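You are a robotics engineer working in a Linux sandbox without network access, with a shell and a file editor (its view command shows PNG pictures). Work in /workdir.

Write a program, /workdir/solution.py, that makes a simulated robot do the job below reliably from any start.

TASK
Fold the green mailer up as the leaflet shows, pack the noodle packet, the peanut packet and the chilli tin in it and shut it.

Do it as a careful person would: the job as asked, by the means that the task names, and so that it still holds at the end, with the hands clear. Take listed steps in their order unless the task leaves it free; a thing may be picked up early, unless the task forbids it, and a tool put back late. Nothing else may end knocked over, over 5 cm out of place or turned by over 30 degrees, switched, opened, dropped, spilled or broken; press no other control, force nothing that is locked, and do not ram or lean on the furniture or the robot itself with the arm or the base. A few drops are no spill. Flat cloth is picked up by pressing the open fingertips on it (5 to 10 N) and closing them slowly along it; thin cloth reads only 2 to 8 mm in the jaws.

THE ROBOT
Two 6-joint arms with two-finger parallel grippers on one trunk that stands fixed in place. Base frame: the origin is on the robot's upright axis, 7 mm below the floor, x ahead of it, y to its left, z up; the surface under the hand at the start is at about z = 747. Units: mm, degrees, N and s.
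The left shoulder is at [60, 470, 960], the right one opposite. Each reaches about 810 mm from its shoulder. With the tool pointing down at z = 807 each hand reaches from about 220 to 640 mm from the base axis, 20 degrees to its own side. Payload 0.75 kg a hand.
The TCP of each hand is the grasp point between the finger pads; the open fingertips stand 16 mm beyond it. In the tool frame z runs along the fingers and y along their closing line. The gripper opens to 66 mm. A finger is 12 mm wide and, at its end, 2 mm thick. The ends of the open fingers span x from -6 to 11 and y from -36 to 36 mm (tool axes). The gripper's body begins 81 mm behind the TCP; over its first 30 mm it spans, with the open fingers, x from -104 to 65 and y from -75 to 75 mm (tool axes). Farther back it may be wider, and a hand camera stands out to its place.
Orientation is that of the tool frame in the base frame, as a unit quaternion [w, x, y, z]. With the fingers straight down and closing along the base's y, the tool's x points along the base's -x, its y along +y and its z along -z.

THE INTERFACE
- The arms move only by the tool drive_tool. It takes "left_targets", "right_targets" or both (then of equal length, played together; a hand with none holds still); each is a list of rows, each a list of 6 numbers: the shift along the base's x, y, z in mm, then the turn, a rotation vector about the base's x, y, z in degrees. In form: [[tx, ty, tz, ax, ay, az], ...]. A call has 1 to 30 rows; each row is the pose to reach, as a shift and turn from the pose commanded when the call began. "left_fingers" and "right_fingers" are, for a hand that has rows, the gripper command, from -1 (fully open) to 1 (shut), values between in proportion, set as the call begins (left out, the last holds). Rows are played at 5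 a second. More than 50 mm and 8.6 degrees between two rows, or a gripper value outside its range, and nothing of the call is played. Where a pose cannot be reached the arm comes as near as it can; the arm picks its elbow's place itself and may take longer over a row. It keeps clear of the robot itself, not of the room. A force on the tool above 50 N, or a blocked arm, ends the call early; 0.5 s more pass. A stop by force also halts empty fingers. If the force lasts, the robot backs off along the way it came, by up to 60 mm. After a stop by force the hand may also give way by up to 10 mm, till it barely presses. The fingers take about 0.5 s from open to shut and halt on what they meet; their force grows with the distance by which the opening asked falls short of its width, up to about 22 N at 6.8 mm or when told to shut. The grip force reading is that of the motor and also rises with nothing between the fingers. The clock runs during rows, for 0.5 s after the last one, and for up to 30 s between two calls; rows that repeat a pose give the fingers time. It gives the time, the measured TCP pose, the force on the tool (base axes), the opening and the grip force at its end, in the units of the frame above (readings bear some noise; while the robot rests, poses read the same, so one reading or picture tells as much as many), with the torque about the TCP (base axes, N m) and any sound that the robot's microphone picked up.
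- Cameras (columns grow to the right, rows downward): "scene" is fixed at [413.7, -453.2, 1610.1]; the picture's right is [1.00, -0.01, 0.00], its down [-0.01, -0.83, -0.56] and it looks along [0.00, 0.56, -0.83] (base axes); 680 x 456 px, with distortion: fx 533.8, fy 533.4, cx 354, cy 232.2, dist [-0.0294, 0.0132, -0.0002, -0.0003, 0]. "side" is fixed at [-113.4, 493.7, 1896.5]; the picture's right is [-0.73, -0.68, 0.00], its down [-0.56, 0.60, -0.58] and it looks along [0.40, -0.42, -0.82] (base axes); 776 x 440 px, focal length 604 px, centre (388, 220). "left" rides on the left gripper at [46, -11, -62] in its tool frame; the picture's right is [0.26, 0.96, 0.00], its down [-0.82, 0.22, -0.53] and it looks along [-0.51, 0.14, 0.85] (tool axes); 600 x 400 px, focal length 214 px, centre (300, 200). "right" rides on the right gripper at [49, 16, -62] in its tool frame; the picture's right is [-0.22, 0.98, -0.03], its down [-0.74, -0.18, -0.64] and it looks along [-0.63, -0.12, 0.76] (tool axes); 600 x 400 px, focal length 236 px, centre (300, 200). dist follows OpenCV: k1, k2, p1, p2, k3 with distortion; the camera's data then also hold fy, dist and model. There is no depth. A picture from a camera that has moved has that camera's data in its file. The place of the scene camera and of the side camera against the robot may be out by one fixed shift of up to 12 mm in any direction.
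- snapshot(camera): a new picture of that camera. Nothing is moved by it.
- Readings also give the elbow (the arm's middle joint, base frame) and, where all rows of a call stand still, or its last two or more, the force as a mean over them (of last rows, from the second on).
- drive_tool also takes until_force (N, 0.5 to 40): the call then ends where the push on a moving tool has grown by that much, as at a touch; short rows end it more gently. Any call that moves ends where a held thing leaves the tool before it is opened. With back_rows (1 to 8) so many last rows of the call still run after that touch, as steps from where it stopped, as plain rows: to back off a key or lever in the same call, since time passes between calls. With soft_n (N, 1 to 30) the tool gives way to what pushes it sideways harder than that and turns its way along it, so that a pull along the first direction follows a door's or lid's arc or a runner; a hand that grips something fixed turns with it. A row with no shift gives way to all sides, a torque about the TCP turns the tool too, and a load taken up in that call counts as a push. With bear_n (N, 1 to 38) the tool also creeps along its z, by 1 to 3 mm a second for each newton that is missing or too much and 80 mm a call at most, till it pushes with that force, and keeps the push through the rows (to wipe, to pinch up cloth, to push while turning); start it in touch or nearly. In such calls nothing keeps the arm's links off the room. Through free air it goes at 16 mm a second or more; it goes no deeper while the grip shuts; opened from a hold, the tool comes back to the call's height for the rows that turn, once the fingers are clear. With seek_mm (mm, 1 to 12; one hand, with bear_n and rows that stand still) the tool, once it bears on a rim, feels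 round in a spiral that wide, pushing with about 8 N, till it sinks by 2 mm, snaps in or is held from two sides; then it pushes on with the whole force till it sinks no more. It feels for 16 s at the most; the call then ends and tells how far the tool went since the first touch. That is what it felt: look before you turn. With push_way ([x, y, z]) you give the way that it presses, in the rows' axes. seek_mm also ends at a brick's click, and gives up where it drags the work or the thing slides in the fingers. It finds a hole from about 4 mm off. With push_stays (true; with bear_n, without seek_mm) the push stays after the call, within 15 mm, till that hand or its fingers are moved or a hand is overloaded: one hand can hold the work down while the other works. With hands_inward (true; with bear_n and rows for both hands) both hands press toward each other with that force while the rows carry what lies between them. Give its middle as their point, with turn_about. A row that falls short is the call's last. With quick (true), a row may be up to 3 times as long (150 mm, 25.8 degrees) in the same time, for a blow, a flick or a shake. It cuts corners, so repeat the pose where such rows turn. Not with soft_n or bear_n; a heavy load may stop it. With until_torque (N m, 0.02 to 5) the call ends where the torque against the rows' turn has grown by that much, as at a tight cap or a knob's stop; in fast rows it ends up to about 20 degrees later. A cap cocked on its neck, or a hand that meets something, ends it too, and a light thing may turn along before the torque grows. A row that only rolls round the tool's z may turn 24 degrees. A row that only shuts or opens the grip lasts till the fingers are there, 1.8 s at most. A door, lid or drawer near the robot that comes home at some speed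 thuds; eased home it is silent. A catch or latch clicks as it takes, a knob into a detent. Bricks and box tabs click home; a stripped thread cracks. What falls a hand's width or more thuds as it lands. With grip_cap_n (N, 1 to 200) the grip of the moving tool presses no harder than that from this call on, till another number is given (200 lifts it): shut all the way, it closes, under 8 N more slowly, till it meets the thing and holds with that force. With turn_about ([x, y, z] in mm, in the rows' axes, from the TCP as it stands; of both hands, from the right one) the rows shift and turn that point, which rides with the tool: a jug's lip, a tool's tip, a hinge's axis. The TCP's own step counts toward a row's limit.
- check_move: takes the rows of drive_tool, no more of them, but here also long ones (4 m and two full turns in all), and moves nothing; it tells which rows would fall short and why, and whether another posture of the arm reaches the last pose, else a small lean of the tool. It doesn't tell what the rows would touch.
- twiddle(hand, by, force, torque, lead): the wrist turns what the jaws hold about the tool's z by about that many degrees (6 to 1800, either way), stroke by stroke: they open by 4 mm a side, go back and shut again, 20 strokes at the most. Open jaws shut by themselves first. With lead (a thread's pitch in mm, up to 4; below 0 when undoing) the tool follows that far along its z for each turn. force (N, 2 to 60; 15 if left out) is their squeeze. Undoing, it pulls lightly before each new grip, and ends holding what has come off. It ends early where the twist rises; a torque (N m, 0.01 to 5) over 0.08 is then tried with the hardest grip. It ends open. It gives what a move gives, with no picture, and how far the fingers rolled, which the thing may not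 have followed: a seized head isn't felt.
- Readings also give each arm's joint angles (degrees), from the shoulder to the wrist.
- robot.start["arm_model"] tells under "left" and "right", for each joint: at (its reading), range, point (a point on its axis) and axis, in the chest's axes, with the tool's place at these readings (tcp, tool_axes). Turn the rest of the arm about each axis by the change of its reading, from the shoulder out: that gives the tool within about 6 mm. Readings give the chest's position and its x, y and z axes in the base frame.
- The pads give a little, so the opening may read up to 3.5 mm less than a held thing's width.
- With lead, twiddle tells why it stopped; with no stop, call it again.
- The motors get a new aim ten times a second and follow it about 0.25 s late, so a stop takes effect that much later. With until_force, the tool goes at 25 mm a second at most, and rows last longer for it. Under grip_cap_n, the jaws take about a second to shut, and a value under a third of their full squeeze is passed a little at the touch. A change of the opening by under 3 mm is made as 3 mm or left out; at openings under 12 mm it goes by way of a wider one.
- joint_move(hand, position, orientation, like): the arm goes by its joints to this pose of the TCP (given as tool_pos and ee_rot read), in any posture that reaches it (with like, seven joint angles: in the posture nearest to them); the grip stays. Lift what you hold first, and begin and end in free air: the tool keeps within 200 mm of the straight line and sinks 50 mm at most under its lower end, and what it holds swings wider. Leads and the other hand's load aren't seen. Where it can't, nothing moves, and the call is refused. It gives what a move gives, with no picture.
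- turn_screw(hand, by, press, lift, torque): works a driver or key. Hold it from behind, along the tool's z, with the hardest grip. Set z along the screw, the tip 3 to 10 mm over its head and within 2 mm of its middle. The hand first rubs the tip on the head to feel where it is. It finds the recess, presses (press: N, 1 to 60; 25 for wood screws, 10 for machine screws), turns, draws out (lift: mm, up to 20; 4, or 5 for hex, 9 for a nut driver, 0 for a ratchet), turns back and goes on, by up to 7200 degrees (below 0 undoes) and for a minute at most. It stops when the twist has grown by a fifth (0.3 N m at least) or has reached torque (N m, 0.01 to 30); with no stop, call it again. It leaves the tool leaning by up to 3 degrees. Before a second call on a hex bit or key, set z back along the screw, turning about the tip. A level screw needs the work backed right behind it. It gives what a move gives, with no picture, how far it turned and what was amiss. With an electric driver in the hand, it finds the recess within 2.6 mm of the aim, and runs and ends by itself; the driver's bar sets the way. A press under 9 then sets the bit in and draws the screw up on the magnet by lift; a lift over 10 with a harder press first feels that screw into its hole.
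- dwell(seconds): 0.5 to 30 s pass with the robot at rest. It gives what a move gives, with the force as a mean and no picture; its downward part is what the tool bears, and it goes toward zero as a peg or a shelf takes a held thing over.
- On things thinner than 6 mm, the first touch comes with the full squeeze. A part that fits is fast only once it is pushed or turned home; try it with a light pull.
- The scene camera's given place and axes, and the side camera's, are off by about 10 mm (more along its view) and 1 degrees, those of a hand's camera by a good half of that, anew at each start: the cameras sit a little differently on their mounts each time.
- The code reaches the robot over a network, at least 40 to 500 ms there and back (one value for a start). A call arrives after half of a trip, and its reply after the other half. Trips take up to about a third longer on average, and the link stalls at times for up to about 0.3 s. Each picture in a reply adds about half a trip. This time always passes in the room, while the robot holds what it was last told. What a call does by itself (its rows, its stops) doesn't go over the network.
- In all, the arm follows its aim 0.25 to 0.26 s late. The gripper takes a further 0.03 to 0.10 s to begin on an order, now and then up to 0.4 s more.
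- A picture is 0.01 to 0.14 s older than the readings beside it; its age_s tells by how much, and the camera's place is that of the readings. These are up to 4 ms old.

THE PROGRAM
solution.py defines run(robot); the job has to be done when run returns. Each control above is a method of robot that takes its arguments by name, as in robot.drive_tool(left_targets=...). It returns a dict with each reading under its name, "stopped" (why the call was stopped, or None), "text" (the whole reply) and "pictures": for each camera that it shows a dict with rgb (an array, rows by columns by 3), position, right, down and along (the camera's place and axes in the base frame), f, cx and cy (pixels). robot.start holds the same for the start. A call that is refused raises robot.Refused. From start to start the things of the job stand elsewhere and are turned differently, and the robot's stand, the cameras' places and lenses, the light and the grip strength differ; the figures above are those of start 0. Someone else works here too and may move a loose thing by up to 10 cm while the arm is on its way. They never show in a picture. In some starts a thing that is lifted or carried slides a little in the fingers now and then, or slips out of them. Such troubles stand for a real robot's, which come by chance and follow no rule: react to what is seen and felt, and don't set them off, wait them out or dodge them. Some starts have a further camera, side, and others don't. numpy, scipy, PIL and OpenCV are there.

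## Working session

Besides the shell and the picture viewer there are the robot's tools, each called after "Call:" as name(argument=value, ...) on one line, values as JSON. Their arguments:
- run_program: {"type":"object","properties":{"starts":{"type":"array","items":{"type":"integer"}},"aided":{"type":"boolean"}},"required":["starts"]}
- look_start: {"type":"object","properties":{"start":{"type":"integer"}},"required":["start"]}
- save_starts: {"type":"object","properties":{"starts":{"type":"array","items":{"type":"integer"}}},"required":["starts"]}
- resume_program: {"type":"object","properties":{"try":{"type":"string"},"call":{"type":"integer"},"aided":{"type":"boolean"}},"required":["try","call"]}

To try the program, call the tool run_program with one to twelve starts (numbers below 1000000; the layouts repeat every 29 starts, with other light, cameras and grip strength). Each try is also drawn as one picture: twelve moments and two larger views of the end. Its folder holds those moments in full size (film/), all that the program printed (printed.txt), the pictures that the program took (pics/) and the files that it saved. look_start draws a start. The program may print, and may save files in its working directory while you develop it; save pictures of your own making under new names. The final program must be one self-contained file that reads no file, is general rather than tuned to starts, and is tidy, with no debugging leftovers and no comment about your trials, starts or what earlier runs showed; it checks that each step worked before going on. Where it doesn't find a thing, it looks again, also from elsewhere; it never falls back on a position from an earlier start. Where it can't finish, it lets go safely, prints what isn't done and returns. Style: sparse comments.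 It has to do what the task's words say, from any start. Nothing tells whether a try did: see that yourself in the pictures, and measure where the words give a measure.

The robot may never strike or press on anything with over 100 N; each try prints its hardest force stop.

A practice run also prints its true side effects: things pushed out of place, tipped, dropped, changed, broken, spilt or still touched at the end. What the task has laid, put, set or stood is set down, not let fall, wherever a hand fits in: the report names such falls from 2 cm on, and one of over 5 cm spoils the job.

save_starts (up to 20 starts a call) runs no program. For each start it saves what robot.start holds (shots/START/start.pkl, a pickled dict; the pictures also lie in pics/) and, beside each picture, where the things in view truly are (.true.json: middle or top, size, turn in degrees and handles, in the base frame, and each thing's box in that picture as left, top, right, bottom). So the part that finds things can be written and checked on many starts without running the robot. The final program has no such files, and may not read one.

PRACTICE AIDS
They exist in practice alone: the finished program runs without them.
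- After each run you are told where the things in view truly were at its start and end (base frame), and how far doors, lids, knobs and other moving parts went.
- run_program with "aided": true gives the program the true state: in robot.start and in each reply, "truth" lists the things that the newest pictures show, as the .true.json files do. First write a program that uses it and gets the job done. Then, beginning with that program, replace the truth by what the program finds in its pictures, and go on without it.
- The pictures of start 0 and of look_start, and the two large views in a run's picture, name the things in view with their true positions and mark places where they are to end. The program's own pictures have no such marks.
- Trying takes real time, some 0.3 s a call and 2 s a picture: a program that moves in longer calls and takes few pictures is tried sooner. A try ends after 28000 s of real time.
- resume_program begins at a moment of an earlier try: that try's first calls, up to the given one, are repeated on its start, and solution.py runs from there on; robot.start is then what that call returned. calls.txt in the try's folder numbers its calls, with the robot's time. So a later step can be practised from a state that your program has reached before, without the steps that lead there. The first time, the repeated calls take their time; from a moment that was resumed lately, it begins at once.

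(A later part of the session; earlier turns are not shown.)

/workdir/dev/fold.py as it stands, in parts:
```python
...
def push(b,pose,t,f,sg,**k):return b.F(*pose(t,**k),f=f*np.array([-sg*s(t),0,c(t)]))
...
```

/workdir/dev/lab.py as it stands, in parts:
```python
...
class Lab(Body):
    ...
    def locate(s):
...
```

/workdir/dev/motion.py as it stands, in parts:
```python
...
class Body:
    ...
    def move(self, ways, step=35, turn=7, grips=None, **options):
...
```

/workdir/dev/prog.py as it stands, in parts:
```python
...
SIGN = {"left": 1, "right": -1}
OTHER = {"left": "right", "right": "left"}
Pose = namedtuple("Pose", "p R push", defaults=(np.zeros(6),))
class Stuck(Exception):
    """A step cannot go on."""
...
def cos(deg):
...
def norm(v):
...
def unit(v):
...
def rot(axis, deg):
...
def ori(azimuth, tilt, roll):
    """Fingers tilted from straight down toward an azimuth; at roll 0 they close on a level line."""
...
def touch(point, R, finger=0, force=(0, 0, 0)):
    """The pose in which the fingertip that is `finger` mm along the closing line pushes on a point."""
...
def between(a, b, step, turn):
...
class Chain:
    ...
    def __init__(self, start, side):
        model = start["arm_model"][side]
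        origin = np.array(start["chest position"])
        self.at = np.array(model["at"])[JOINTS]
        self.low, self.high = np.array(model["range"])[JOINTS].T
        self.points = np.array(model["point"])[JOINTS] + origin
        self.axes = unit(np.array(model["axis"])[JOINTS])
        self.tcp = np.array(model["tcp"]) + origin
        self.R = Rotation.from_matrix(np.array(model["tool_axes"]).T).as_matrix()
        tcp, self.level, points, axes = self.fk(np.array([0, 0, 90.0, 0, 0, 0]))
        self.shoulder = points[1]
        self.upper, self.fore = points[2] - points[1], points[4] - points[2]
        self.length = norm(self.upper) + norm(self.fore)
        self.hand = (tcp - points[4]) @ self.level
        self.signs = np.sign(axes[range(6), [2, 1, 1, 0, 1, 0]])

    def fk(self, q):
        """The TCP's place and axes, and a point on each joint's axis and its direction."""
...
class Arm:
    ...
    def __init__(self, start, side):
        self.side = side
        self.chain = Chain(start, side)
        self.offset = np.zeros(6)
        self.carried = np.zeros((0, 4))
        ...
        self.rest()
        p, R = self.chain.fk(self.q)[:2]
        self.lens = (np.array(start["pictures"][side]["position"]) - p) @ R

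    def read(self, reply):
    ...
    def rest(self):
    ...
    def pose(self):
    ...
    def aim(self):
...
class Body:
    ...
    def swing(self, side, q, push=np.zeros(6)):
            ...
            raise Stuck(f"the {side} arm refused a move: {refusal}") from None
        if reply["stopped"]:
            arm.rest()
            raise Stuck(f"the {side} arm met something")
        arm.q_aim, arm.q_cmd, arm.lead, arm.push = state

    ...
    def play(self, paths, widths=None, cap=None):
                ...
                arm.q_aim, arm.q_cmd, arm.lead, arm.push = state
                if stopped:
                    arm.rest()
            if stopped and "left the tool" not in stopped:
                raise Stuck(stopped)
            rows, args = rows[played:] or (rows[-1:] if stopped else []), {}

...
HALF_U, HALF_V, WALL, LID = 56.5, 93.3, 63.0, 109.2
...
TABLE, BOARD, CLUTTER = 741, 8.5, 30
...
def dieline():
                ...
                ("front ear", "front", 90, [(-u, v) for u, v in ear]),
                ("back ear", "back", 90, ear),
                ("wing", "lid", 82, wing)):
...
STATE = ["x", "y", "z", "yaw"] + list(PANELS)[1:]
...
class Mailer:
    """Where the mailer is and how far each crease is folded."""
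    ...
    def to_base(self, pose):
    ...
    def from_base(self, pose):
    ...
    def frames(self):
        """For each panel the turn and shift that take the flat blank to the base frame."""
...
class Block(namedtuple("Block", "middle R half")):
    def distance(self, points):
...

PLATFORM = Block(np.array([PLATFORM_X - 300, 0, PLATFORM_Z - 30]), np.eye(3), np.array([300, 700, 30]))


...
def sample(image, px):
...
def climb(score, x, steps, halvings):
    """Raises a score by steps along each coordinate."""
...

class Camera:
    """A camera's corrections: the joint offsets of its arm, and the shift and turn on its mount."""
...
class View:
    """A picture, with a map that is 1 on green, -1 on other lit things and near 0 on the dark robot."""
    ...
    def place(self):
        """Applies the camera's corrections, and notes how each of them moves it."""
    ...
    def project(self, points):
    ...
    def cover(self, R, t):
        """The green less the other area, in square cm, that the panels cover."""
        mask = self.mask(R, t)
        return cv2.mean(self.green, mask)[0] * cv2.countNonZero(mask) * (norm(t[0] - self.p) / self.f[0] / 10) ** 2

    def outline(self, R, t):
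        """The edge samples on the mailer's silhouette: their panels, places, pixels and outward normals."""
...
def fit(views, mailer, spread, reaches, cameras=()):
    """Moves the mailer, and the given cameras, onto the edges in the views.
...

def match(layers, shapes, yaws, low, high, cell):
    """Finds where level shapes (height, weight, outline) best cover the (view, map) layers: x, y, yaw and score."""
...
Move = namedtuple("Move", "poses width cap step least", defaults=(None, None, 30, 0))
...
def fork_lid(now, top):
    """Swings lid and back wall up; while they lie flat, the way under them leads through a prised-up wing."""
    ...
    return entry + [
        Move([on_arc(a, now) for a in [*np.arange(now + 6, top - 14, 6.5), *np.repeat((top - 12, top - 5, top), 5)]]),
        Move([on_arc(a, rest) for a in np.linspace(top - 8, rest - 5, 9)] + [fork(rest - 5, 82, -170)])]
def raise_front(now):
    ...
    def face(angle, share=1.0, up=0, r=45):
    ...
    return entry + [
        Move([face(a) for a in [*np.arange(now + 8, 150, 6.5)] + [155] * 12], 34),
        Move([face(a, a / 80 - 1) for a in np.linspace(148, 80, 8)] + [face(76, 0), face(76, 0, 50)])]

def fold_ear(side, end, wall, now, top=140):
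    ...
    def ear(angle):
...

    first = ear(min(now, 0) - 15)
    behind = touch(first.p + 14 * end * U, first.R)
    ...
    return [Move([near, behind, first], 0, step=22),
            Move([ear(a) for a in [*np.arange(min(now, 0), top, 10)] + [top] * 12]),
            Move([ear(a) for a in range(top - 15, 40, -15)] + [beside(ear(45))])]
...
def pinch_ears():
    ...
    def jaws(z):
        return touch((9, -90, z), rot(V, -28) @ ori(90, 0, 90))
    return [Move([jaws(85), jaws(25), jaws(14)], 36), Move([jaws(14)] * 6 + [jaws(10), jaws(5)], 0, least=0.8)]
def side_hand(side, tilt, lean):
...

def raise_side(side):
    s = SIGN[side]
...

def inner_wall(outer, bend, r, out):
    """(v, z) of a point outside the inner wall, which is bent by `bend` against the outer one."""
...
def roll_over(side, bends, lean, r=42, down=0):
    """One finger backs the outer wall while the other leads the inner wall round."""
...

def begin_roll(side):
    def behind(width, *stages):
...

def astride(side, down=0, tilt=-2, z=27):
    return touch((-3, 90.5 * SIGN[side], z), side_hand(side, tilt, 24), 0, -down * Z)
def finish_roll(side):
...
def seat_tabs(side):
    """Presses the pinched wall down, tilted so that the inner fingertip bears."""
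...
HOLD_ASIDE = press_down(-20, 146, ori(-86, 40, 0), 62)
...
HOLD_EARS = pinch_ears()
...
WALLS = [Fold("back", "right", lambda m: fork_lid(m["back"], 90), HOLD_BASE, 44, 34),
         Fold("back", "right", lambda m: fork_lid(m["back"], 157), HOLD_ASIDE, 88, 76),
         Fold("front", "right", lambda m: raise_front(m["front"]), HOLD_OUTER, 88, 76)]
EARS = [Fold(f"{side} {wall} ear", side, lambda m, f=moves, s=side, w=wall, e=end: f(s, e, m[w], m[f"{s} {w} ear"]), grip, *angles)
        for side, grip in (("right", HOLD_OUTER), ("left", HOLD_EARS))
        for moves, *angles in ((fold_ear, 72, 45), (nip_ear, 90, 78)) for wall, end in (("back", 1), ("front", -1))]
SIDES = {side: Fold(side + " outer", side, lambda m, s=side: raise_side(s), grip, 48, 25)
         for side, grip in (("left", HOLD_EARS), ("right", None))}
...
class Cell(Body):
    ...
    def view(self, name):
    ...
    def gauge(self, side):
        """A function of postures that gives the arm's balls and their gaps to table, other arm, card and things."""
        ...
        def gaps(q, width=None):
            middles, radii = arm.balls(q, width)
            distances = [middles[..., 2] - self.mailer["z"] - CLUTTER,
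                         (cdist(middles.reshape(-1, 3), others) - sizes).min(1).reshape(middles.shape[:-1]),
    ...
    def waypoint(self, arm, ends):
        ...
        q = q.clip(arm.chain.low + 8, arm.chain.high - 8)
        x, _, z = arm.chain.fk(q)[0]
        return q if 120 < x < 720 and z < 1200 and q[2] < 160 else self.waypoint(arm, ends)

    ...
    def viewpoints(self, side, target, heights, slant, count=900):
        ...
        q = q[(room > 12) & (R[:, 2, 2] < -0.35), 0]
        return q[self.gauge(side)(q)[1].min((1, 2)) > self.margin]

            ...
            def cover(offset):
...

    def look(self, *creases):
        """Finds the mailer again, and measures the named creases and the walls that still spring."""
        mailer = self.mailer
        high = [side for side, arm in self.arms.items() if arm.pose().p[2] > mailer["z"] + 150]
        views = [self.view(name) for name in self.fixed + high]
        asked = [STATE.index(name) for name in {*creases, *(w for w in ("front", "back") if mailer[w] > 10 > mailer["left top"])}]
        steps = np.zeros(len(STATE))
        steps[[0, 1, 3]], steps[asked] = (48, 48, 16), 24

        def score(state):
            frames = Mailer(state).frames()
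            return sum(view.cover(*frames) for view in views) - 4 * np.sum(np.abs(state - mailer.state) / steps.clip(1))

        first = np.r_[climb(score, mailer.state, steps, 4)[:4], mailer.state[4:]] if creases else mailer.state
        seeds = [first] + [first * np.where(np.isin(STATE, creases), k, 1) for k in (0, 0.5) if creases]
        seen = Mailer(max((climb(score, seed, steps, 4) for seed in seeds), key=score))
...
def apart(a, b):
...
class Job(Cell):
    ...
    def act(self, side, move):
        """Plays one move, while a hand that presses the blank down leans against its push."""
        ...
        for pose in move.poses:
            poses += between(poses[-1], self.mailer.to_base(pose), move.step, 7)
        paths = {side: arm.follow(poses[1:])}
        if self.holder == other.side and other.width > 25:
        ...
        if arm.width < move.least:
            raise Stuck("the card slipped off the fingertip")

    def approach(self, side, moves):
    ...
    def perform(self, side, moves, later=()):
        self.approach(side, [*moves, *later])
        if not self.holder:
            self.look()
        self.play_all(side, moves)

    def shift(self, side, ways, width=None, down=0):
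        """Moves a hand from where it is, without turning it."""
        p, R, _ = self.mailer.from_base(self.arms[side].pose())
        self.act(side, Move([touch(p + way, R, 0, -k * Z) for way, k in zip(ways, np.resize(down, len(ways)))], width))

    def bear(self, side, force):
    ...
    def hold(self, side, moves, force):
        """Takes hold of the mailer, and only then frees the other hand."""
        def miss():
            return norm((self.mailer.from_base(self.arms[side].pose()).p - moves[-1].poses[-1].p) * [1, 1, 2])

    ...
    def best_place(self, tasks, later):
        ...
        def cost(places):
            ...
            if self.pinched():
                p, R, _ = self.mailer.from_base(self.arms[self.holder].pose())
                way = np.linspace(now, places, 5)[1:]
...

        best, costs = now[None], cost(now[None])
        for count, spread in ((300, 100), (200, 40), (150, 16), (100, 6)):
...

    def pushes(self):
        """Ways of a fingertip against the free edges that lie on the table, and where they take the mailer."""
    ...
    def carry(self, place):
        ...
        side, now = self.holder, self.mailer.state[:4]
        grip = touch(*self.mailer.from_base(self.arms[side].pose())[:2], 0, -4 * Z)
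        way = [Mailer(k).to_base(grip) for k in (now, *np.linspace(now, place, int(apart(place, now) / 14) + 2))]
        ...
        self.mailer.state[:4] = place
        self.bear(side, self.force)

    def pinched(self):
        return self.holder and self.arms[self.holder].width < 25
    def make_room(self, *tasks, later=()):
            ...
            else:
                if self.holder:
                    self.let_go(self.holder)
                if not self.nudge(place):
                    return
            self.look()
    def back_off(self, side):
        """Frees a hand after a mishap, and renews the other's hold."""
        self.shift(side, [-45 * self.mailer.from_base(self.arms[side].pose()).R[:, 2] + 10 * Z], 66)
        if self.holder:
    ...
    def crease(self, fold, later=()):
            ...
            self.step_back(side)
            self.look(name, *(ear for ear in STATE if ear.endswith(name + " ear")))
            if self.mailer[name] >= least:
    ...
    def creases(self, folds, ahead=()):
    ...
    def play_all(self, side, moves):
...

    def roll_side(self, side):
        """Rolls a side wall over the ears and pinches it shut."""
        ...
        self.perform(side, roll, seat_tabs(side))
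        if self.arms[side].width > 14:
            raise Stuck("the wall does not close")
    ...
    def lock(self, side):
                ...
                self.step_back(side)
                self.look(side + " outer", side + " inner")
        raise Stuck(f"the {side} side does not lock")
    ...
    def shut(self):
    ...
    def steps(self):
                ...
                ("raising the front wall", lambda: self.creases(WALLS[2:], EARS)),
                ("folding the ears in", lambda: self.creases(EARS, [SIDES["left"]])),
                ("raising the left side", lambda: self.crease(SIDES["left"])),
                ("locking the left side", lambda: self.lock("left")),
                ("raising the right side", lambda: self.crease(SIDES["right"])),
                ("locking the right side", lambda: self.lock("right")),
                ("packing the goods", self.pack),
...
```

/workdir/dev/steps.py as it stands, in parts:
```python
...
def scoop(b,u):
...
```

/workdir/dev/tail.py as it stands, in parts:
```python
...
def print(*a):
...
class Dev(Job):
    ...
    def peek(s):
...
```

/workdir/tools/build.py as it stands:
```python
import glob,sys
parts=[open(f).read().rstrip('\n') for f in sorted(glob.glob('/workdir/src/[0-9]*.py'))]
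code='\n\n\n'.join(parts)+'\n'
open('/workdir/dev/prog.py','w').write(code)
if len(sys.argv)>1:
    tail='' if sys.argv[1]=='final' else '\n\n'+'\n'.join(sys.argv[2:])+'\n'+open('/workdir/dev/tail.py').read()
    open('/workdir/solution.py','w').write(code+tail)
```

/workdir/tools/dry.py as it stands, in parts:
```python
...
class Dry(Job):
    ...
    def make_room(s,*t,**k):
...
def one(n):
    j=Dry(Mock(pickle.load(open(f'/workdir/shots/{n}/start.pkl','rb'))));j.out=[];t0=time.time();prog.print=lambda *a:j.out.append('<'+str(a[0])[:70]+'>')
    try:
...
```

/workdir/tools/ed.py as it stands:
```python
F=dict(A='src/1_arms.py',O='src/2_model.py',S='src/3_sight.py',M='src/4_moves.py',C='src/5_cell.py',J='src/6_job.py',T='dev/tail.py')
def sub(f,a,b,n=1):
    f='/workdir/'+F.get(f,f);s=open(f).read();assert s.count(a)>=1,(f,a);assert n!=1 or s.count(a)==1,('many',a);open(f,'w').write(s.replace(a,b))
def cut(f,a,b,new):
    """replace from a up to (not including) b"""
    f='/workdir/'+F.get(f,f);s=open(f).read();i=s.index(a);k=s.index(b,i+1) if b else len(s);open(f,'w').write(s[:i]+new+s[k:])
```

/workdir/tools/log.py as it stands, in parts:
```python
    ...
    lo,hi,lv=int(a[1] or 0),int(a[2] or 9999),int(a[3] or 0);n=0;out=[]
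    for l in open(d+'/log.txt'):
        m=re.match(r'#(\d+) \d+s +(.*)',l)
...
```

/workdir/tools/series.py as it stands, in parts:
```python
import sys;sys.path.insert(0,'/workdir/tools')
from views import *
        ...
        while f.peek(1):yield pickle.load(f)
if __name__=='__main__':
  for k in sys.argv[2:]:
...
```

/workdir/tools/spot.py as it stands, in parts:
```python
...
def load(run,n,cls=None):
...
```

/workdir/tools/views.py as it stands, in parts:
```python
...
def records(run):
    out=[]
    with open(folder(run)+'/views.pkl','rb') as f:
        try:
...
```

View /workdir/view/a.png

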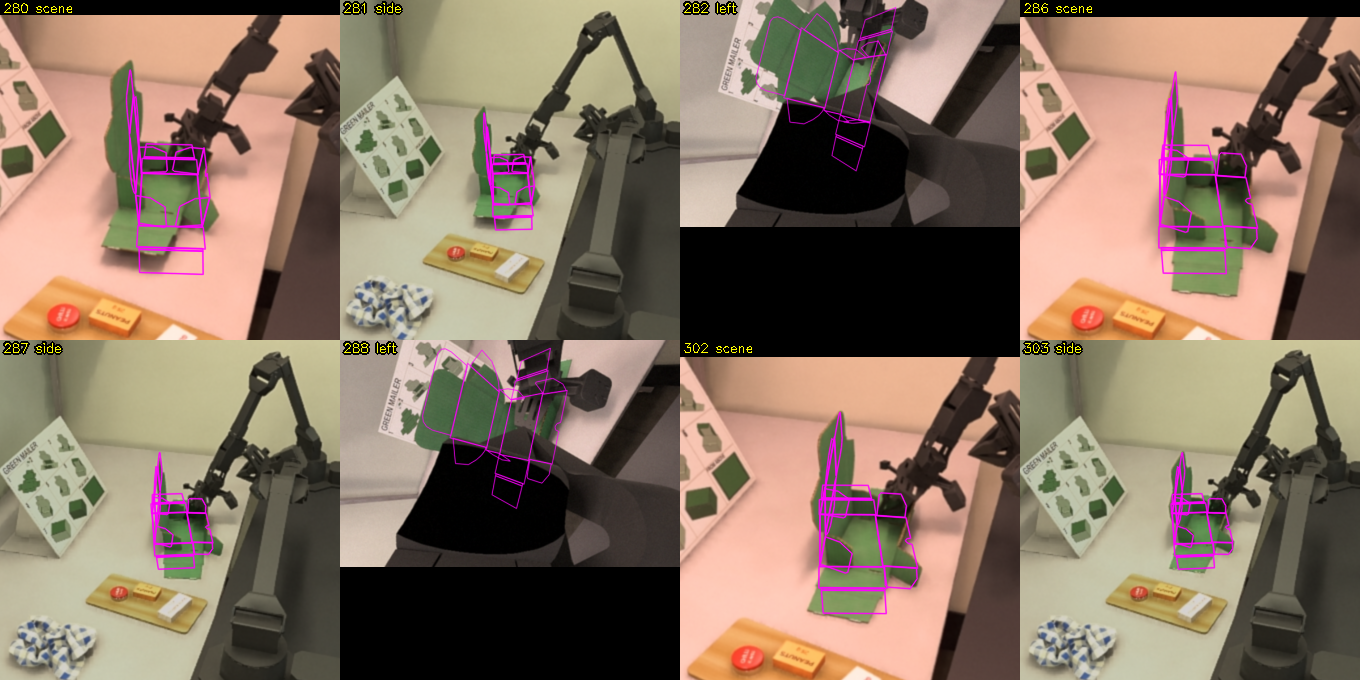

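```bash
cd /workdir && python3 - <<'E'
import sys;sys.path.insert(0,'/workdir/tools')
from spot import *
T=[]
for n in (12,0,3,7,20,33):
    st=pickle.load(open(f'shots/{n}/start.pkl','rb'))
    name='side';d=st['pictures'][name];v=View(Camera(),d);im=np.array(d['rgb'],np.uint8)[...,::-1].copy()
    for y in (-900,-800,-700,-600,600,700,800):
        px=v.project(np.array([[x,y,746.] for x in (200,900)])).astype(int);cv2.line(im,*map(tuple,px.tolist()),(0,0,255),1);cv2.putText(im,str(y),tuple(px[0].tolist()),0,.4,(255,0,0))
    for x in (800,900,1000):
        px=v.project(np.array([[x,y,746.] for y in (-600,600)])).astype(int);cv2.line(im,*map(tuple,px.tolist()),(255,0,0),1)
    T.append(cv2.resize(im,(520,300)));print(n,np.round(d['position']),np.round(st['pictures']['scene']['position']))
cv2.imwrite('view/a.png',np.vstack([np.hstack(T[:3]),np.hstack(T[3:])]))
E
```

```text
12 [ -44. 1345. 1707.] [ 150.  720. 1340.]
0 [-113.  494. 1896.] [ 414. -453. 1610.]
3 [ -96.  819. 2210.] [ 102.  412. 1612.]
7 [ 547. -614. 1499.] [-191. -518. 1848.]
20 [ 507. -428. 1567.] [-107.  613. 1845.]
33 [ 138.  -33. 1722.] [ 809.  675. 1586.]
```

View /workdir/view/a.png

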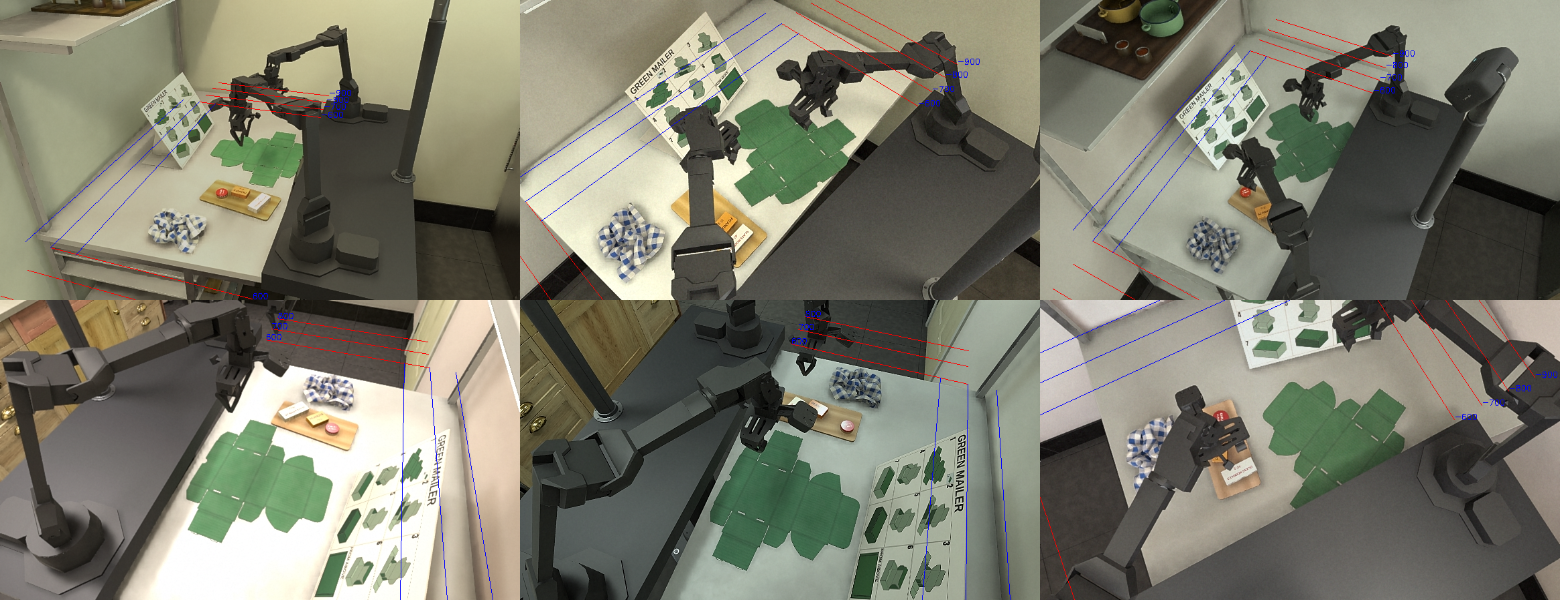

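```bash
cd /workdir && cat > tools/looks.py <<'E'
"""offline look benchmark: looks(RUN) yields (n, job, views-dict, truth)"""
import os;os.environ['OMP_NUM_THREADS']=os.environ['OPENBLAS_NUM_THREADS']='1'
import sys;sys.path.insert(0,'/workdir/tools')
from spot import *
cv2.setNumThreads(1)
class Off(Job):
    def snapshot(s,name):
        if name not in s.pics:raise Stuck('needs '+name)
        d=dict(s.pics[name]['data']);d['rgb']=cv2.imdecode(d['rgb'],1);return d
def groups(run):
    d=glob.glob(f'/workdir/runs/{run}'+('' if '_' in run else '_*'))[0];G=[]
    with open(d+'/views.pkl','rb') as f:
        while f.peek(1):
            v=pickle.load(f)
            if G and v['n']==G[-1][-1]['n']+1 and v['name'] not in [x['name'] for x in G[-1]]:G[-1].append(v)
            else:G.append([v])
    return [g for g in G if g[0]['name']=='scene' and g[0]['state'] is not None and g[-1]['M'] is not None]
def setup(j,g):
    v=g[-1];j.pics={x['name']:x for x in g}
    for h,a in j.arms.items():a.q=v['q'][h];a.width=v['w'][h]
    for k,c in j.cameras.items():c.fix[:]=v['fix'][k]
    j.mailer=Mailer(g[0]['state']);t=Mailer(g[0]['state']);t.state[[0,1,3]]=(v['M'][:4]+j.bias)[[0,1,3]]
    for k,a in v['A'].items():t[k]=a
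    return t
E
python3 tools/build.py; ls runs/*/views.pkl | tr '\n' ' ' | sed 's/runs\///g;s/\/views.pkl//g'; python3 - <<'E'
import sys,time;sys.path.insert(0,'/workdir/tools')
from looks import *
j=load('125',200,Off)
for g in groups('125'):
    if g[0]['n'] in (286,302,313,339):
        t=setup(j,g);views=[j.view(k) for k in j.pics];p=j.mailer.state.copy()
        t0=time.time();j.look();print(g[0]['n'],time.time()-t0,'prior',p[:6],'found',j.mailer.state[:6],'true',t.state[:6])
        for m in (j.mailer,t):print('   ',[round(v.cover(*m.frames())) for v in views])
t0=time.time()
for i in range(100):f=t.frames()
print(time.time()-t0);t0=time.time()
for i in range(100):views[0].cover(*f)
print(time.time()-t0)
cv2.imwrite('view/a.png',np.hstack([cv2.resize((v.green*127+127).astype(np.uint8),(500,330)) for v in views[:3]]))
E
```

```text
096_start12 097_start12 098_start12 099_start12 100_start12 101_start12 102_start12 103_start12 106_start12 107_start12 108_start12 109_start12 110_start12 112_start12 113_start12 114_start12 115_start12 116_start12 117_start12 118_start12 119_start12 120_start12 121_start12 122_start12 124_start12 125_start12 286 0.3559408187866211 prior [ 433.5 -173.2  747.7   20.9   -4.    96.6] found [ 397.3 -144.   747.7   25.1   -4.    90.5] true [ 378.1 -139.5  747.7   14.3   81.4   83.9]
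    [295, 224, 427, 436]
    [342, 275, 478, 623]
302 0.2862081527709961 prior [ 433.5 -173.2  747.7   20.9   -4.    98.6] found [ 439.  -180.9  747.7   24.6   -4.    99.4] true [ 390.1 -167.5  747.7    4.3   81.3   83.9]
    [339, 284, 635, 338]
    [394, 325, 648, 632]
0.019494295120239258
0.03464031219482422
```

View /workdir/view/a.png

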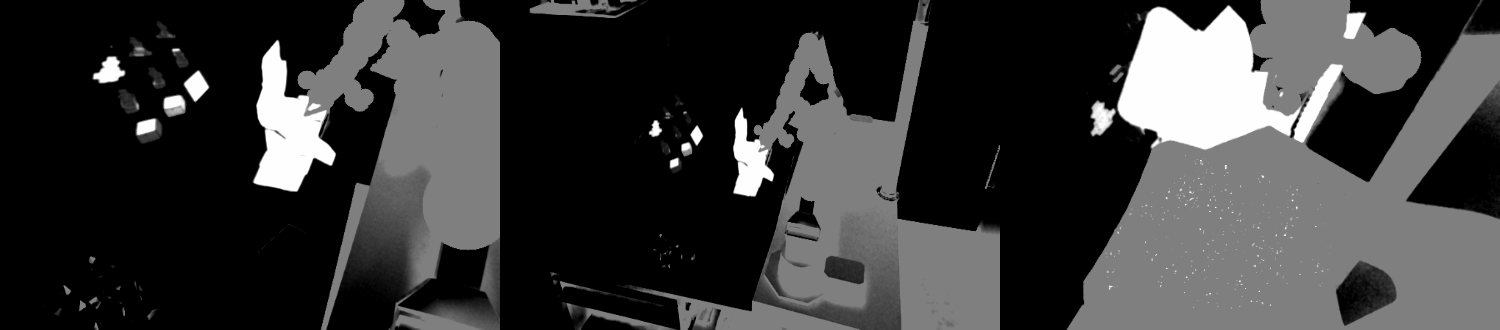

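```bash
cd /workdir && python3 - <<'E'
import sys;sys.path.insert(0,'/workdir/tools')
from ed import *
sub('S','''        return cv2.mean(self.green, mask)[0] * cv2.countNonZero(mask) * (norm(t[0] - self.p) / self.f[0] / 10) ** 2
''','''        return cv2.mean(self.green, mask)[0] * cv2.countNonZero(mask) * ((self.p[2] - t[0, 2]) / self.f[0] / 8) ** 2

    def agreement(self, R, t):
        """How many edge samples of the silhouette lie where green ends, and how many clearly do not."""
        _, points, px, normal = self.outline(R, t)
        if len(px) < 2:
            return 0, 0
        gap = normal * np.maximum(2.5, 4 * self.f[0] / norm(points - self.p))[:, None]
        inside, outside = sample(self.green, px - gap), sample(self.green, px + gap)
        return np.sum((inside > 0.5) & (outside < -0.5)), np.sum((inside < -0.5) | (outside > 0.5))
''')
sub('S','''class Camera:''','''def breed(cost, x, spread, rng):
    """Lowers a cost, which takes many points at once, by scattering ever closer round the best ones."""
    best, costs = x[None], cost(x[None])
    for count, share in ((300, 1), (200, 0.4), (150, 0.16), (100, 0.06)):
        new = rng.choice(best, count) + rng.normal(size=(count, len(x))) * spread * share
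        best, costs = np.vstack([best, new]), np.r_[costs, cost(new)]
        best, costs = best[np.argsort(costs)[:6]], np.sort(costs)[:6]
    return best[0]


class Camera:''')
sub('S','''def match(layers''','''def locate(views, mailer, creases, rng=None):
    """The mailer as the views show it, the share of its outline that agrees, and the doubt in its place.

    The named creases may have any angle. With a random generator the search reaches far.
    """
    named = [STATE.index(name) for name in creases]
    walls = [STATE.index(name) for name in ("front", "back") if mailer[name] > 10 > mailer["left top"]]
    steps, price = np.zeros((2, len(STATE)))
    for keys, step, cost in (([0, 1], 48, 0.06), (3, 16, 0.2), (walls, 12, 0.5), (named, 24, 0.04)):
        steps[keys], price[keys] = step, cost

    def score(state):
        frames = Mailer(state).frames()
        return sum(view.cover(*frames) for view in views) - np.abs(state - mailer.state) @ price

    state = mailer.state
    if rng:
        state = breed(lambda states: [-score(s) for s in states], state, Mailer([70, 70, 0, 15]).state, rng)
    for _ in range(2):
        for k in named:
            state = max([state] + [np.r_[state[:k], angle, state[k + 1:]] for angle in range(-75, 121, 15)], key=score)
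        state = climb(score, state, steps, 4)
    seen = Mailer(state)
    if score(state) < score(np.r_[mailer.state[:4], state[4:]]) + 5 * len(views):
        seen.state[:4] = mailer.state[:4]
    spread = np.r_[5, 5, 0.3, 3, np.where(np.abs(state[4:]) < 3, 0.7, 2.5)]
    spread[walls + named] = 8
    doubt = fit(views, seen, spread, (8, 5, 3, 3))[1]
    good, bad = np.sum([view.agreement(*seen.frames()) for view in views], 0)
    seen.state = np.where(steps > 0, seen.state, mailer.state)
    return seen, good / (good + bad + 10), np.max(doubt[[0, 1, 3]] / [1, 1, 0.6])


def match(layers''')
cut('J',"        best, costs = now[None], cost(now[None])","    def pushes","        return breed(cost, now, [80, 80, 0, 30], self.rng)\n\n")
cut('C',"    def look(self, *creases):",None,'''    def look(self, *creases):
        """Finds the mailer again, and measures the named creases and the walls that still spring."""
        high = [side for side, arm in self.arms.items() if arm.pose().p[2] > self.mailer["z"] + 150]
        views = [self.view(name) for name in self.fixed + high]
        seen, share, doubt = locate(views, self.mailer, creases)
        if doubt > 1 or share < 0.75:
            views += [self.view(side) for side in SIGN if side not in high]
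            seen, share, _ = locate(views, self.mailer, creases)
        if share < 0.75:
            seen, share = max((seen, share), locate(views, self.mailer, creases, self.rng)[:2], key=lambda k: k[1])
        if share < 0.5:
            raise Stuck("the mailer does not look as it should")
        self.mailer.state[:] = seen.state
        return views
''')
E
python3 tools/build.py; cat > tools/lookbench.py <<'E'
import sys,time,re;sys.path.insert(0,'/workdir/tools')
from looks import *
short = lambda k: k.replace('left ', 'L').replace('right ', 'R').replace('front ear', 'fe').replace('back ear', 'be')
LONG={short(k):k for k in STATE}
def one(a):
    run,noside,shake=a;d=glob.glob(f'/workdir/runs/{run}'+('' if '_' in run else '_*'))[0]
    names={int(m[1]):[LONG[k] for k in re.findall(r' (\w+):\S+/',m[2])] for m in re.finditer(r'#(\d+) \d+s look(.*)',open(d+'/log.txt').read())}
    j=load(run,9999,Off);out=[];rng=np.random.default_rng(1)
    for g in groups(run):
        if g[-1]['n'] not in names or g[-1]['n']<50:continue
        t=setup(j,g);c=names[g[-1]['n']];m=j.mailer
        if abs(g[-1]['M'][4])>2:continue
        for k in STATE[4:]:
            if k not in c and abs(m[k]-t[k])>25:m[k]=t[k]
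        if shake:m.state[[0,1,3]]=t.state[[0,1,3]]+rng.uniform(-1,1,3)*[80,80,20]
        views=[j.view(k) for k in j.pics if not(noside and k=='side')]
        s,q,dbt=locate(views,m,c)
        if q<.75:s,q,dbt=max((s,q,dbt),locate(views,m,c,rng),key=lambda k:k[1])
        out.append((run,g[-1]['n'],apart(s.state[:4],t.state[:4]),q,dbt,{short(k):(round(s[k]),round(t[k])) for k in {*c,'front','back'} if abs(s[k]-t[k])>9}))
    return out
if __name__=='__main__':
    from multiprocessing import Pool
    P=Pool(2)
    for noside,shake in((0,0),(0,1),(1,0),(1,1)):
        t0=time.time();R=sum(P.map(one,[(r,noside,shake) for r in sys.argv[1:]]),[]);e=np.array([r[2:5] for r in R])
        print('noside',noside,'shake',shake,len(R),'err',np.percentile(e[:,0],[50,90,100]),'q of good',100*np.percentile(e[e[:,0]<6,1],[0,5,25,50]),'%.0fs'%(time.time()-t0))
        print('  bad',*[f'{r[0]}#{r[1]}:{r[2]:.0f}/q{100*r[3]:.0f}/d{r[4]:.1f}' for r in R if r[2]>=6][:14]);print('  ang',*[f'{r[0]}#{r[1]}{r[5]}'.replace(' ','').replace("'",'') for r in R if r[5] and r[2]<6][:14])
E
python3 tools/lookbench.py 125 122 110 106
```

```text
multiprocessing.pool.RemoteTraceback: 
"""
Traceback (most recent call last):
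  File "/workdir/tools/lookbench.py", line 8, in one
    j=load(run,9999,Off);out=[];rng=np.random.default_rng(1)
  File "/workdir/tools/spot.py", line 15, in load
    with open(d+'/spots.pkl','rb') as f:
         ~~~~^^^^^^^^^^^^^^^^^^^^^
FileNotFoundError: [Errno 2] No such file or directory: '/workdir/runs/106_start12/spots.pkl'
"""

The above exception was the direct cause of the following exception:

Traceback (most recent call last):
  File "/workdir/tools/lookbench.py", line 25, in <module>
    t0=time.time();R=sum(P.map(one,[(r,noside,shake) for r in sys.argv[1:]]),[]);e=np.array([r[2:5] for r in R])
                         ~~~~~^^^^^^^^^^^^^^^^^^^^^^^^^^^^^^^^^^^^^^^^^^^^^^
FileNotFoundError: [Errno 2] No such file or directory: '/workdir/runs/106_start12/spots.pkl'
```

```bash
cd /workdir && python3 tools/lookbench.py 125 122 110 2>&1 | tail -12
```

```text
noside 0 shake 0 69 err [  1.5   2.3 100.4] q of good [75.3 81.2 86.6 92. ] 23s
  bad 125#327:100/q18/d1.1
  ang 125#143{Rfe:(-1,-34)} 125#240{back:(84,75)} 125#512{Linner:(25,15)} 122#175{back:(78,88)} 122#187{front:(76,89)} 122#327{Lbe:(87,101)}
noside 0 shake 1 69 err [1.4 2.2 5.1] q of good [77.6 81.7 86.8 92. ] 23s
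  bad
  ang 125#143{front:(-99,86),Rfe:(8,-34)} 125#152{Rbe:(28,76)} 125#196{Rbe:(4,94)} 125#208{Rfe:(51,73)} 125#240{back:(85,75)} 125#252{back:(84,75)} 125#512{Linner:(24,15)} 122#167{Rfe:(46,74)} 122#175{back:(78,88)} 122#187{front:(76,89)} 122#216{front:(55,76)} 122#327{Lbe:(87,101)}
noside 1 shake 0 69 err [1.5 2.3 4.6] q of good [68.  76.4 84.4 89.5] 13s
  bad
  ang 125#143{Rfe:(-1,-34)} 125#240{back:(84,75)} 125#512{Linner:(25,15)} 122#175{back:(78,88)} 122#187{front:(76,89)} 122#327{Lbe:(88,101)}
noside 1 shake 1 69 err [1.5 2.2 7. ] q of good [74.3 79.5 85.2 89.2] 19s
  bad 125#143:7/q75/d0.8
  ang 125#240{back:(84,75)} 125#512{Linner:(25,15)} 122#167{Rfe:(46,74)} 122#175{back:(78,88)} 122#187{front:(76,89)} 122#201{front:(59,76)} 122#327{Lbe:(88,101)}
```

```bash
cd /workdir && python3 - <<'E'
import sys;sys.path.insert(0,'/workdir/tools')
from ed import *
# sight
sub('S','''    for _ in range(2):
        for k in named:
            state = max([state] + [np.r_[state[:k], angle, state[k + 1:]] for angle in range(-75, 121, 15)], key=score)
        state = climb(score, state, steps, 4)
''','''    state = climb(score, state, Mailer(steps[:4]).state, 4)
    for k in named:
        state = max([state] + [np.r_[state[:k], angle, state[k + 1:]] for angle in range(-75, 121, 15)], key=score)
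    state = climb(score, state, steps, 4)
''')
sub('C','''        if share < 0.75:
            seen, share = max((seen, share), locate(views, self.mailer, creases, self.rng)[:2], key=lambda k: k[1])
''','''        for enough in (0.72, 0.62, 0.55):
            if share < enough:
                seen, share = max((seen, share), locate(views, self.mailer, creases, self.rng)[:2], key=lambda k: k[1])
''')
# room
sub('O',"np.array([300, 700, 30]))","np.array([300, 700, 30]))\nSPACE = Block(np.array([330, 0, 900]), np.eye(3), np.array([530, 680, 550]))")
sub('C',"distances = [middles[..., 2] - self.mailer[\"z\"] - CLUTTER,","distances = [np.minimum(middles[..., 2] - self.mailer[\"z\"] - CLUTTER, -SPACE.distance(middles)),")
sub('C','''        x, _, z = arm.chain.fk(q)[0]
        return q if 120 < x < 720 and z < 1200''','''        x, y, z = arm.chain.fk(q)[0]
        return q if 120 < x < 720 and abs(y) < 580 and z < 1200''')
sub('C','''        return q[self.gauge(side)(q)[1].min((1, 2)) > self.margin]''','''        middles, gaps = self.gauge(side)(q)
        p, R = arm.chain.fk(q)[:2]
        lens = (p + R @ arm.lens)[:, None]
        behind_arm = np.sum(unit(middles[:, -9:] - lens) * unit(target - lens), 2).max(1) > cos(55)
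        return q[(gaps.min((1, 2)) > self.margin) & ~behind_arm]''')
# stops
sub('A','''        if reply["stopped"]:
            arm.rest()
''','''        if reply["stopped"]:
            for arm in self.arms.values():
                arm.rest()
''')
sub('A','''                if stopped:
                    arm.rest()
            if stopped and "left the tool" not in stopped:
                raise Stuck(stopped)
''','''            for s in self.arms if reply["stopped"] and "left the tool" not in stopped else paths if stopped else ():
                self.arms[s].rest()
            if stopped and "left the tool" not in stopped:
                raise Stuck(stopped)
''')
# moves
sub('M',"[*np.arange(now + 8, 150, 6.5)] + [155] * 12","[*np.arange(now + 8, 147, 6.5)] + [150] * 16")
sub('M',"np.linspace(148, 80, 8)] + [face(76, 0), face(76, 0, 50)]","np.linspace(144, 80, 9)] + [face(76, 0), face(76, 0, 50)]")
sub('M','fork_lid(m["back"], 157), HOLD_ASIDE, 88, 76)','fork_lid(m["back"], 155), HOLD_ASIDE, 80, 70)')
sub('M','HOLD_OUTER, 88, 76)','HOLD_OUTER, 85, 72)')
sub('M',"*np.repeat((top - 12, top - 5, top), 5)","*np.repeat((top - 12, top - 5, top), (3, 3, 14))")
sub('M',"first = ear(min(now, 0) - 15)","now = min(now, -12 if end > 0 else -24)\n    first = ear(now - 15)")
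sub('M',"np.arange(min(now, 0), top, 10)","np.arange(now, top, 10)")
sub('M',"rot(V, -28) @ ori(90, 0, 90)","side_hand(\"right\", -2, 28)")
cut('M',"def raise_side(side):","def inner_wall",'''def tip_up(side, grip):
    """Poses in which a hand that pinches its side of the mailer tips the other side off the table."""
    edge = SIGN[side] * HALF_V * V
    return [touch(edge + R @ (grip.p - edge), R @ grip.R, 0, -14 * Z) for R in rot(-SIGN[side] * U, np.linspace(0, 15, 6))]


''')
cut('M',"def begin_roll(side):","def astride",'''def behind_side(side, width, *stages):
    return Move([touch(np.r_[0, inner_wall(outer, bend, r, 2.5) * [SIGN[side], 1]], side_hand(side, tilt, 15),
                       -SIGN[side] * width / 2) for outer, bend, r, tilt in stages], width, step=15)


def under_side(side):
    return [behind_side(side, 0, (35, 0, 125, 35), (15, 0, 90, 48)), behind_side(side, 0, (20, 0, 48, 50))]


def raise_side(side):
    return [behind_side(side, 30, (28, 8, 42, 50), (55, 14, 42, 52)),
            behind_side(side, 66, (65, 16, 42, 52), (80, 20, 42, 52), (90, 25, 42, 52)), roll_over(side, [45, 65, 80], 15)]


def raise_bent_side(side):
    last = roll_over(side, [65, 80], 15)
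    p, R, _ = last.poses[0]
    return [Move([touch(p + (0, SIGN[side] * v, z), R) for v, z in ((85, 30), (85, 30), (60, 0))], 66, step=15), last]


''')
cut('M',"SIDES = {","WINGS =","")
# job
sub('J','''            poses += between(poses[-1], self.mailer.to_base(pose), move.step, 7)
''','''            pose = self.mailer.to_base(pose)
            poses += between(poses[-1], pose, min(move.step, 12 / max(0.1, unit(poses[-1].p - pose.p)[2])), 7)
''')
sub('J','''            raise Stuck("the card slipped off the fingertip")
''','''            raise Stuck("the fingers lost their hold")
        if norm(arm.pose().p - poses[-1].p) > 25:
            raise Stuck(f"the {side} hand was held off its way")
''')
sub('J','''        if not self.holder:
            self.look()
        self.play_all(side, moves)
''','''        if not self.holder or not self.arms[self.holder].push.any():
            self.renew_hold()
            self.look()
        self.play_all(side, moves)

    def renew_hold(self):
        if self.holder:
            self.bear(self.holder, self.force)
''')
sub('J','''        if self.holder:
            self.bear(self.holder, self.force)

    def crease''','''        self.renew_hold()

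    def crease''')
sub('J','''    def shift(self, side''','''    def grip(self, side):
        """Where a hand is on the mailer, turned as it was told to."""
        return self.mailer.from_base(Pose(self.arms[side].pose().p, self.arms[side].aim().R))

    def shift(self, side''')
sub('J','''        p, R, _ = self.mailer.from_base(self.arms[side].pose())
        self.act(''','''        p, R, _ = self.grip(side)
        self.act(''')
sub('J',"self.mailer.from_base(self.arms[side].pose()).R[:, 2]","self.grip(side).R[:, 2]",0)
sub('J',"self.mailer.from_base(self.arms[side].pose()).p","self.grip(side).p")
sub('J',"self.mailer.from_base(self.arms[self.holder].pose())","self.grip(self.holder)")
sub('J',"grip = touch(*self.mailer.from_base(self.arms[side].pose())[:2], 0, -4 * Z)","grip = touch(*self.grip(side)[:2], 0, -Z)")
sub('J',"        self.bear(side, self.force)\n\n    def pinched","        self.renew_hold()\n\n    def pinched")
sub('J',"""self.look(name, *(ear for ear in STATE if ear.endswith(name + " ear")))""","self.look(name)")
cut('J',"    def roll_side(self, side):","        if self.arms[side].width > 14:",'''    def scoop(self, side, later):
        """Gets a finger under a flat side while the holding hand tips the mailer."""
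        beside, under = under_side(side)
        self.perform(side, [beside], later)
        tipped = tip_up(self.holder, self.grip(self.holder))
        self.act(self.holder, Move(tipped))
        try:
            self.act(side, under)
        finally:
            self.act(self.holder, Move(tipped[::-1]))
            self.renew_hold()
        self.mailer[side + " outer"] = 28
        self.look(side + " outer")
        if self.mailer[side + " outer"] < 12:
            raise Stuck("the side does not lie on the finger")

    def roll_side(self, side):
        """Rolls a side wall over the ears and pinches it shut."""
        mailer, other = self.mailer, OTHER[side]
        bent = mailer[side + " top"] + mailer[side + " inner"] > 50
        roll = (raise_bent_side if bent else raise_side)(side) + finish_roll(side)
        if side == "left":
            self.hold(other, HOLD_EARS, 22)
        self.make_room((side, under_side(side) + roll + seat_tabs(side)), (other, [Move(tip_up(other, self.grip(other)), 9)]))
        if bent:
            self.perform(side, roll, seat_tabs(side))
        else:
            self.scoop(side, roll + seat_tabs(side))
            self.play_all(side, roll)
''')
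sub('J','''self.look(side + " outer", side + " inner")''','''self.look(side + " outer", side + " top", side + " inner")''')
sub('J','''self.creases(EARS, [SIDES["left"]])),
                ("raising the left side", lambda: self.crease(SIDES["left"])),''','''self.creases(EARS)),''')
sub('J','''                ("raising the right side", lambda: self.crease(SIDES["right"])),
''','')
E
python3 tools/build.py; python3 tools/lookbench.py 125 122 110 2>&1 | tail -12 | cut -c1-250; python3 tools/dry.py 12 0
```

```text
noside 0 shake 0 69 err [  1.5   2.3 100.4] q of good [75.3 81.2 86.6 92. ] 19s
  bad 125#327:100/q18/d1.1
  ang 125#97{Rbe:(2,-9)} 125#143{Rfe:(-1,-34)} 125#196{Rbe:(4,94)} 125#240{back:(84,75)} 125#512{Linner:(25,15)} 122#175{back:(78,88)} 122#187{front:(76,89)} 122#327{Lbe:(87,101)}
noside 0 shake 1 69 err [1.4 2.1 4.7] q of good [75.  81.7 87.7 92.2] 19s
  bad
  ang 125#97{Rbe:(1,-9)} 125#143{Rfe:(-1,-34)} 125#196{Rbe:(4,94)} 125#240{back:(84,75)} 125#252{back:(84,75)} 125#512{Linner:(25,15)} 122#175{back:(78,88)} 122#187{front:(76,89)} 122#327{Lbe:(90,101)}
noside 1 shake 0 69 err [1.5 2.3 4.6] q of good [68.  76.9 84.6 89.5] 12s
  bad
  ang 125#97{Rbe:(2,-9)} 125#143{Rfe:(-1,-34)} 125#196{Rbe:(4,94)} 125#240{back:(84,75)} 125#512{Linner:(25,15)} 122#175{back:(78,88)} 122#187{front:(76,89)} 122#327{Lbe:(88,101)}
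noside 1 shake 1 69 err [1.5 2.2 4.6] q of good [66.8 78.5 84.8 89.5] 14s
  bad
  ang 125#97{Rbe:(2,-9)} 125#143{Rfe:(-1,-34)} 125#196{Rbe:(4,94)} 125#240{back:(84,75)} 125#252{back:(84,75)} 122#175{back:(78,88)} 122#187{front:(76,89)} 122#327{Lbe:(88,101)}
12 - - 2>374,-120,-1 - - - - - 0>426,-184,15 - - - 0>402,-122,2 0>399,-113,2 - - - - - | 479s 73h cpu24
0 - - - - 2>380,-131,-2 - - - - - - - 0>349,-149,-24 0>355,-140,-14 0>346,-136,-6 - - - - | 503s 82h cpu22
```

```bash
cd /workdir && python3 - <<'E'
import sys;sys.path.insert(0,'/workdir/tools')
from ed import *
sub('S','''    state = climb(score, state, Mailer(steps[:4]).state, 4)
    for k in named:
        state = max([state] + [np.r_[state[:k], angle, state[k + 1:]] for angle in range(-75, 121, 15)], key=score)
    state = climb(score, state, steps, 4)
''','''    state = climb(score, climb(score, state, Mailer(steps[:4]).state, 4), steps, 4)
    for k in named:
        other = max((np.r_[state[:k], angle, state[k + 1:]] for angle in range(-75, 121, 15)), key=score)
        if score(other) > score(state) + 3:
            state = climb(score, other, steps, 4)
''')
E
python3 tools/build.py dev "RESUME=('125',2)"; python3 tools/lookbench.py 125 122 110 2>&1 | grep ang | cut -c1-250
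```

```text
  ang 125#97{Rbe:(2,-9)} 125#143{Rfe:(-1,-34)} 125#196{Rbe:(4,94)} 125#240{back:(84,75)} 125#512{Linner:(24,15)} 122#175{back:(78,88)} 122#187{front:(76,89)} 122#327{Lbe:(87,101)}
  ang 125#97{Rbe:(4,-9)} 125#143{Rfe:(-1,-34)} 125#196{Rbe:(4,94)} 125#240{back:(84,75)} 125#512{Linner:(25,15)} 122#175{back:(78,88)} 122#187{front:(76,89)} 122#327{Lbe:(90,101)}
  ang 125#97{Rbe:(4,-9)} 125#143{Rfe:(-1,-34)} 125#196{Rbe:(4,94)} 125#240{back:(84,75)} 125#397{Lfe:(90,-81)} 125#512{Linner:(24,15)} 122#175{back:(78,88)} 122#187{front:(76,89)} 122#327{Lbe:(88,101)}
  ang 125#97{Rbe:(3,-9)} 125#143{Rfe:(-1,-34),front:(95,86)} 125#240{back:(84,75)} 125#252{back:(84,75)} 125#397{Lfe:(90,-81)} 125#512{Linner:(24,15)} 122#175{back:(78,88)} 122#187{front:(76,89)} 122#327{Lbe:(88,101)}
```

Call:
resume_program(try="125_start12", call=97, aided=true)

```text
start 12: the simulator could not run this start; take another
```

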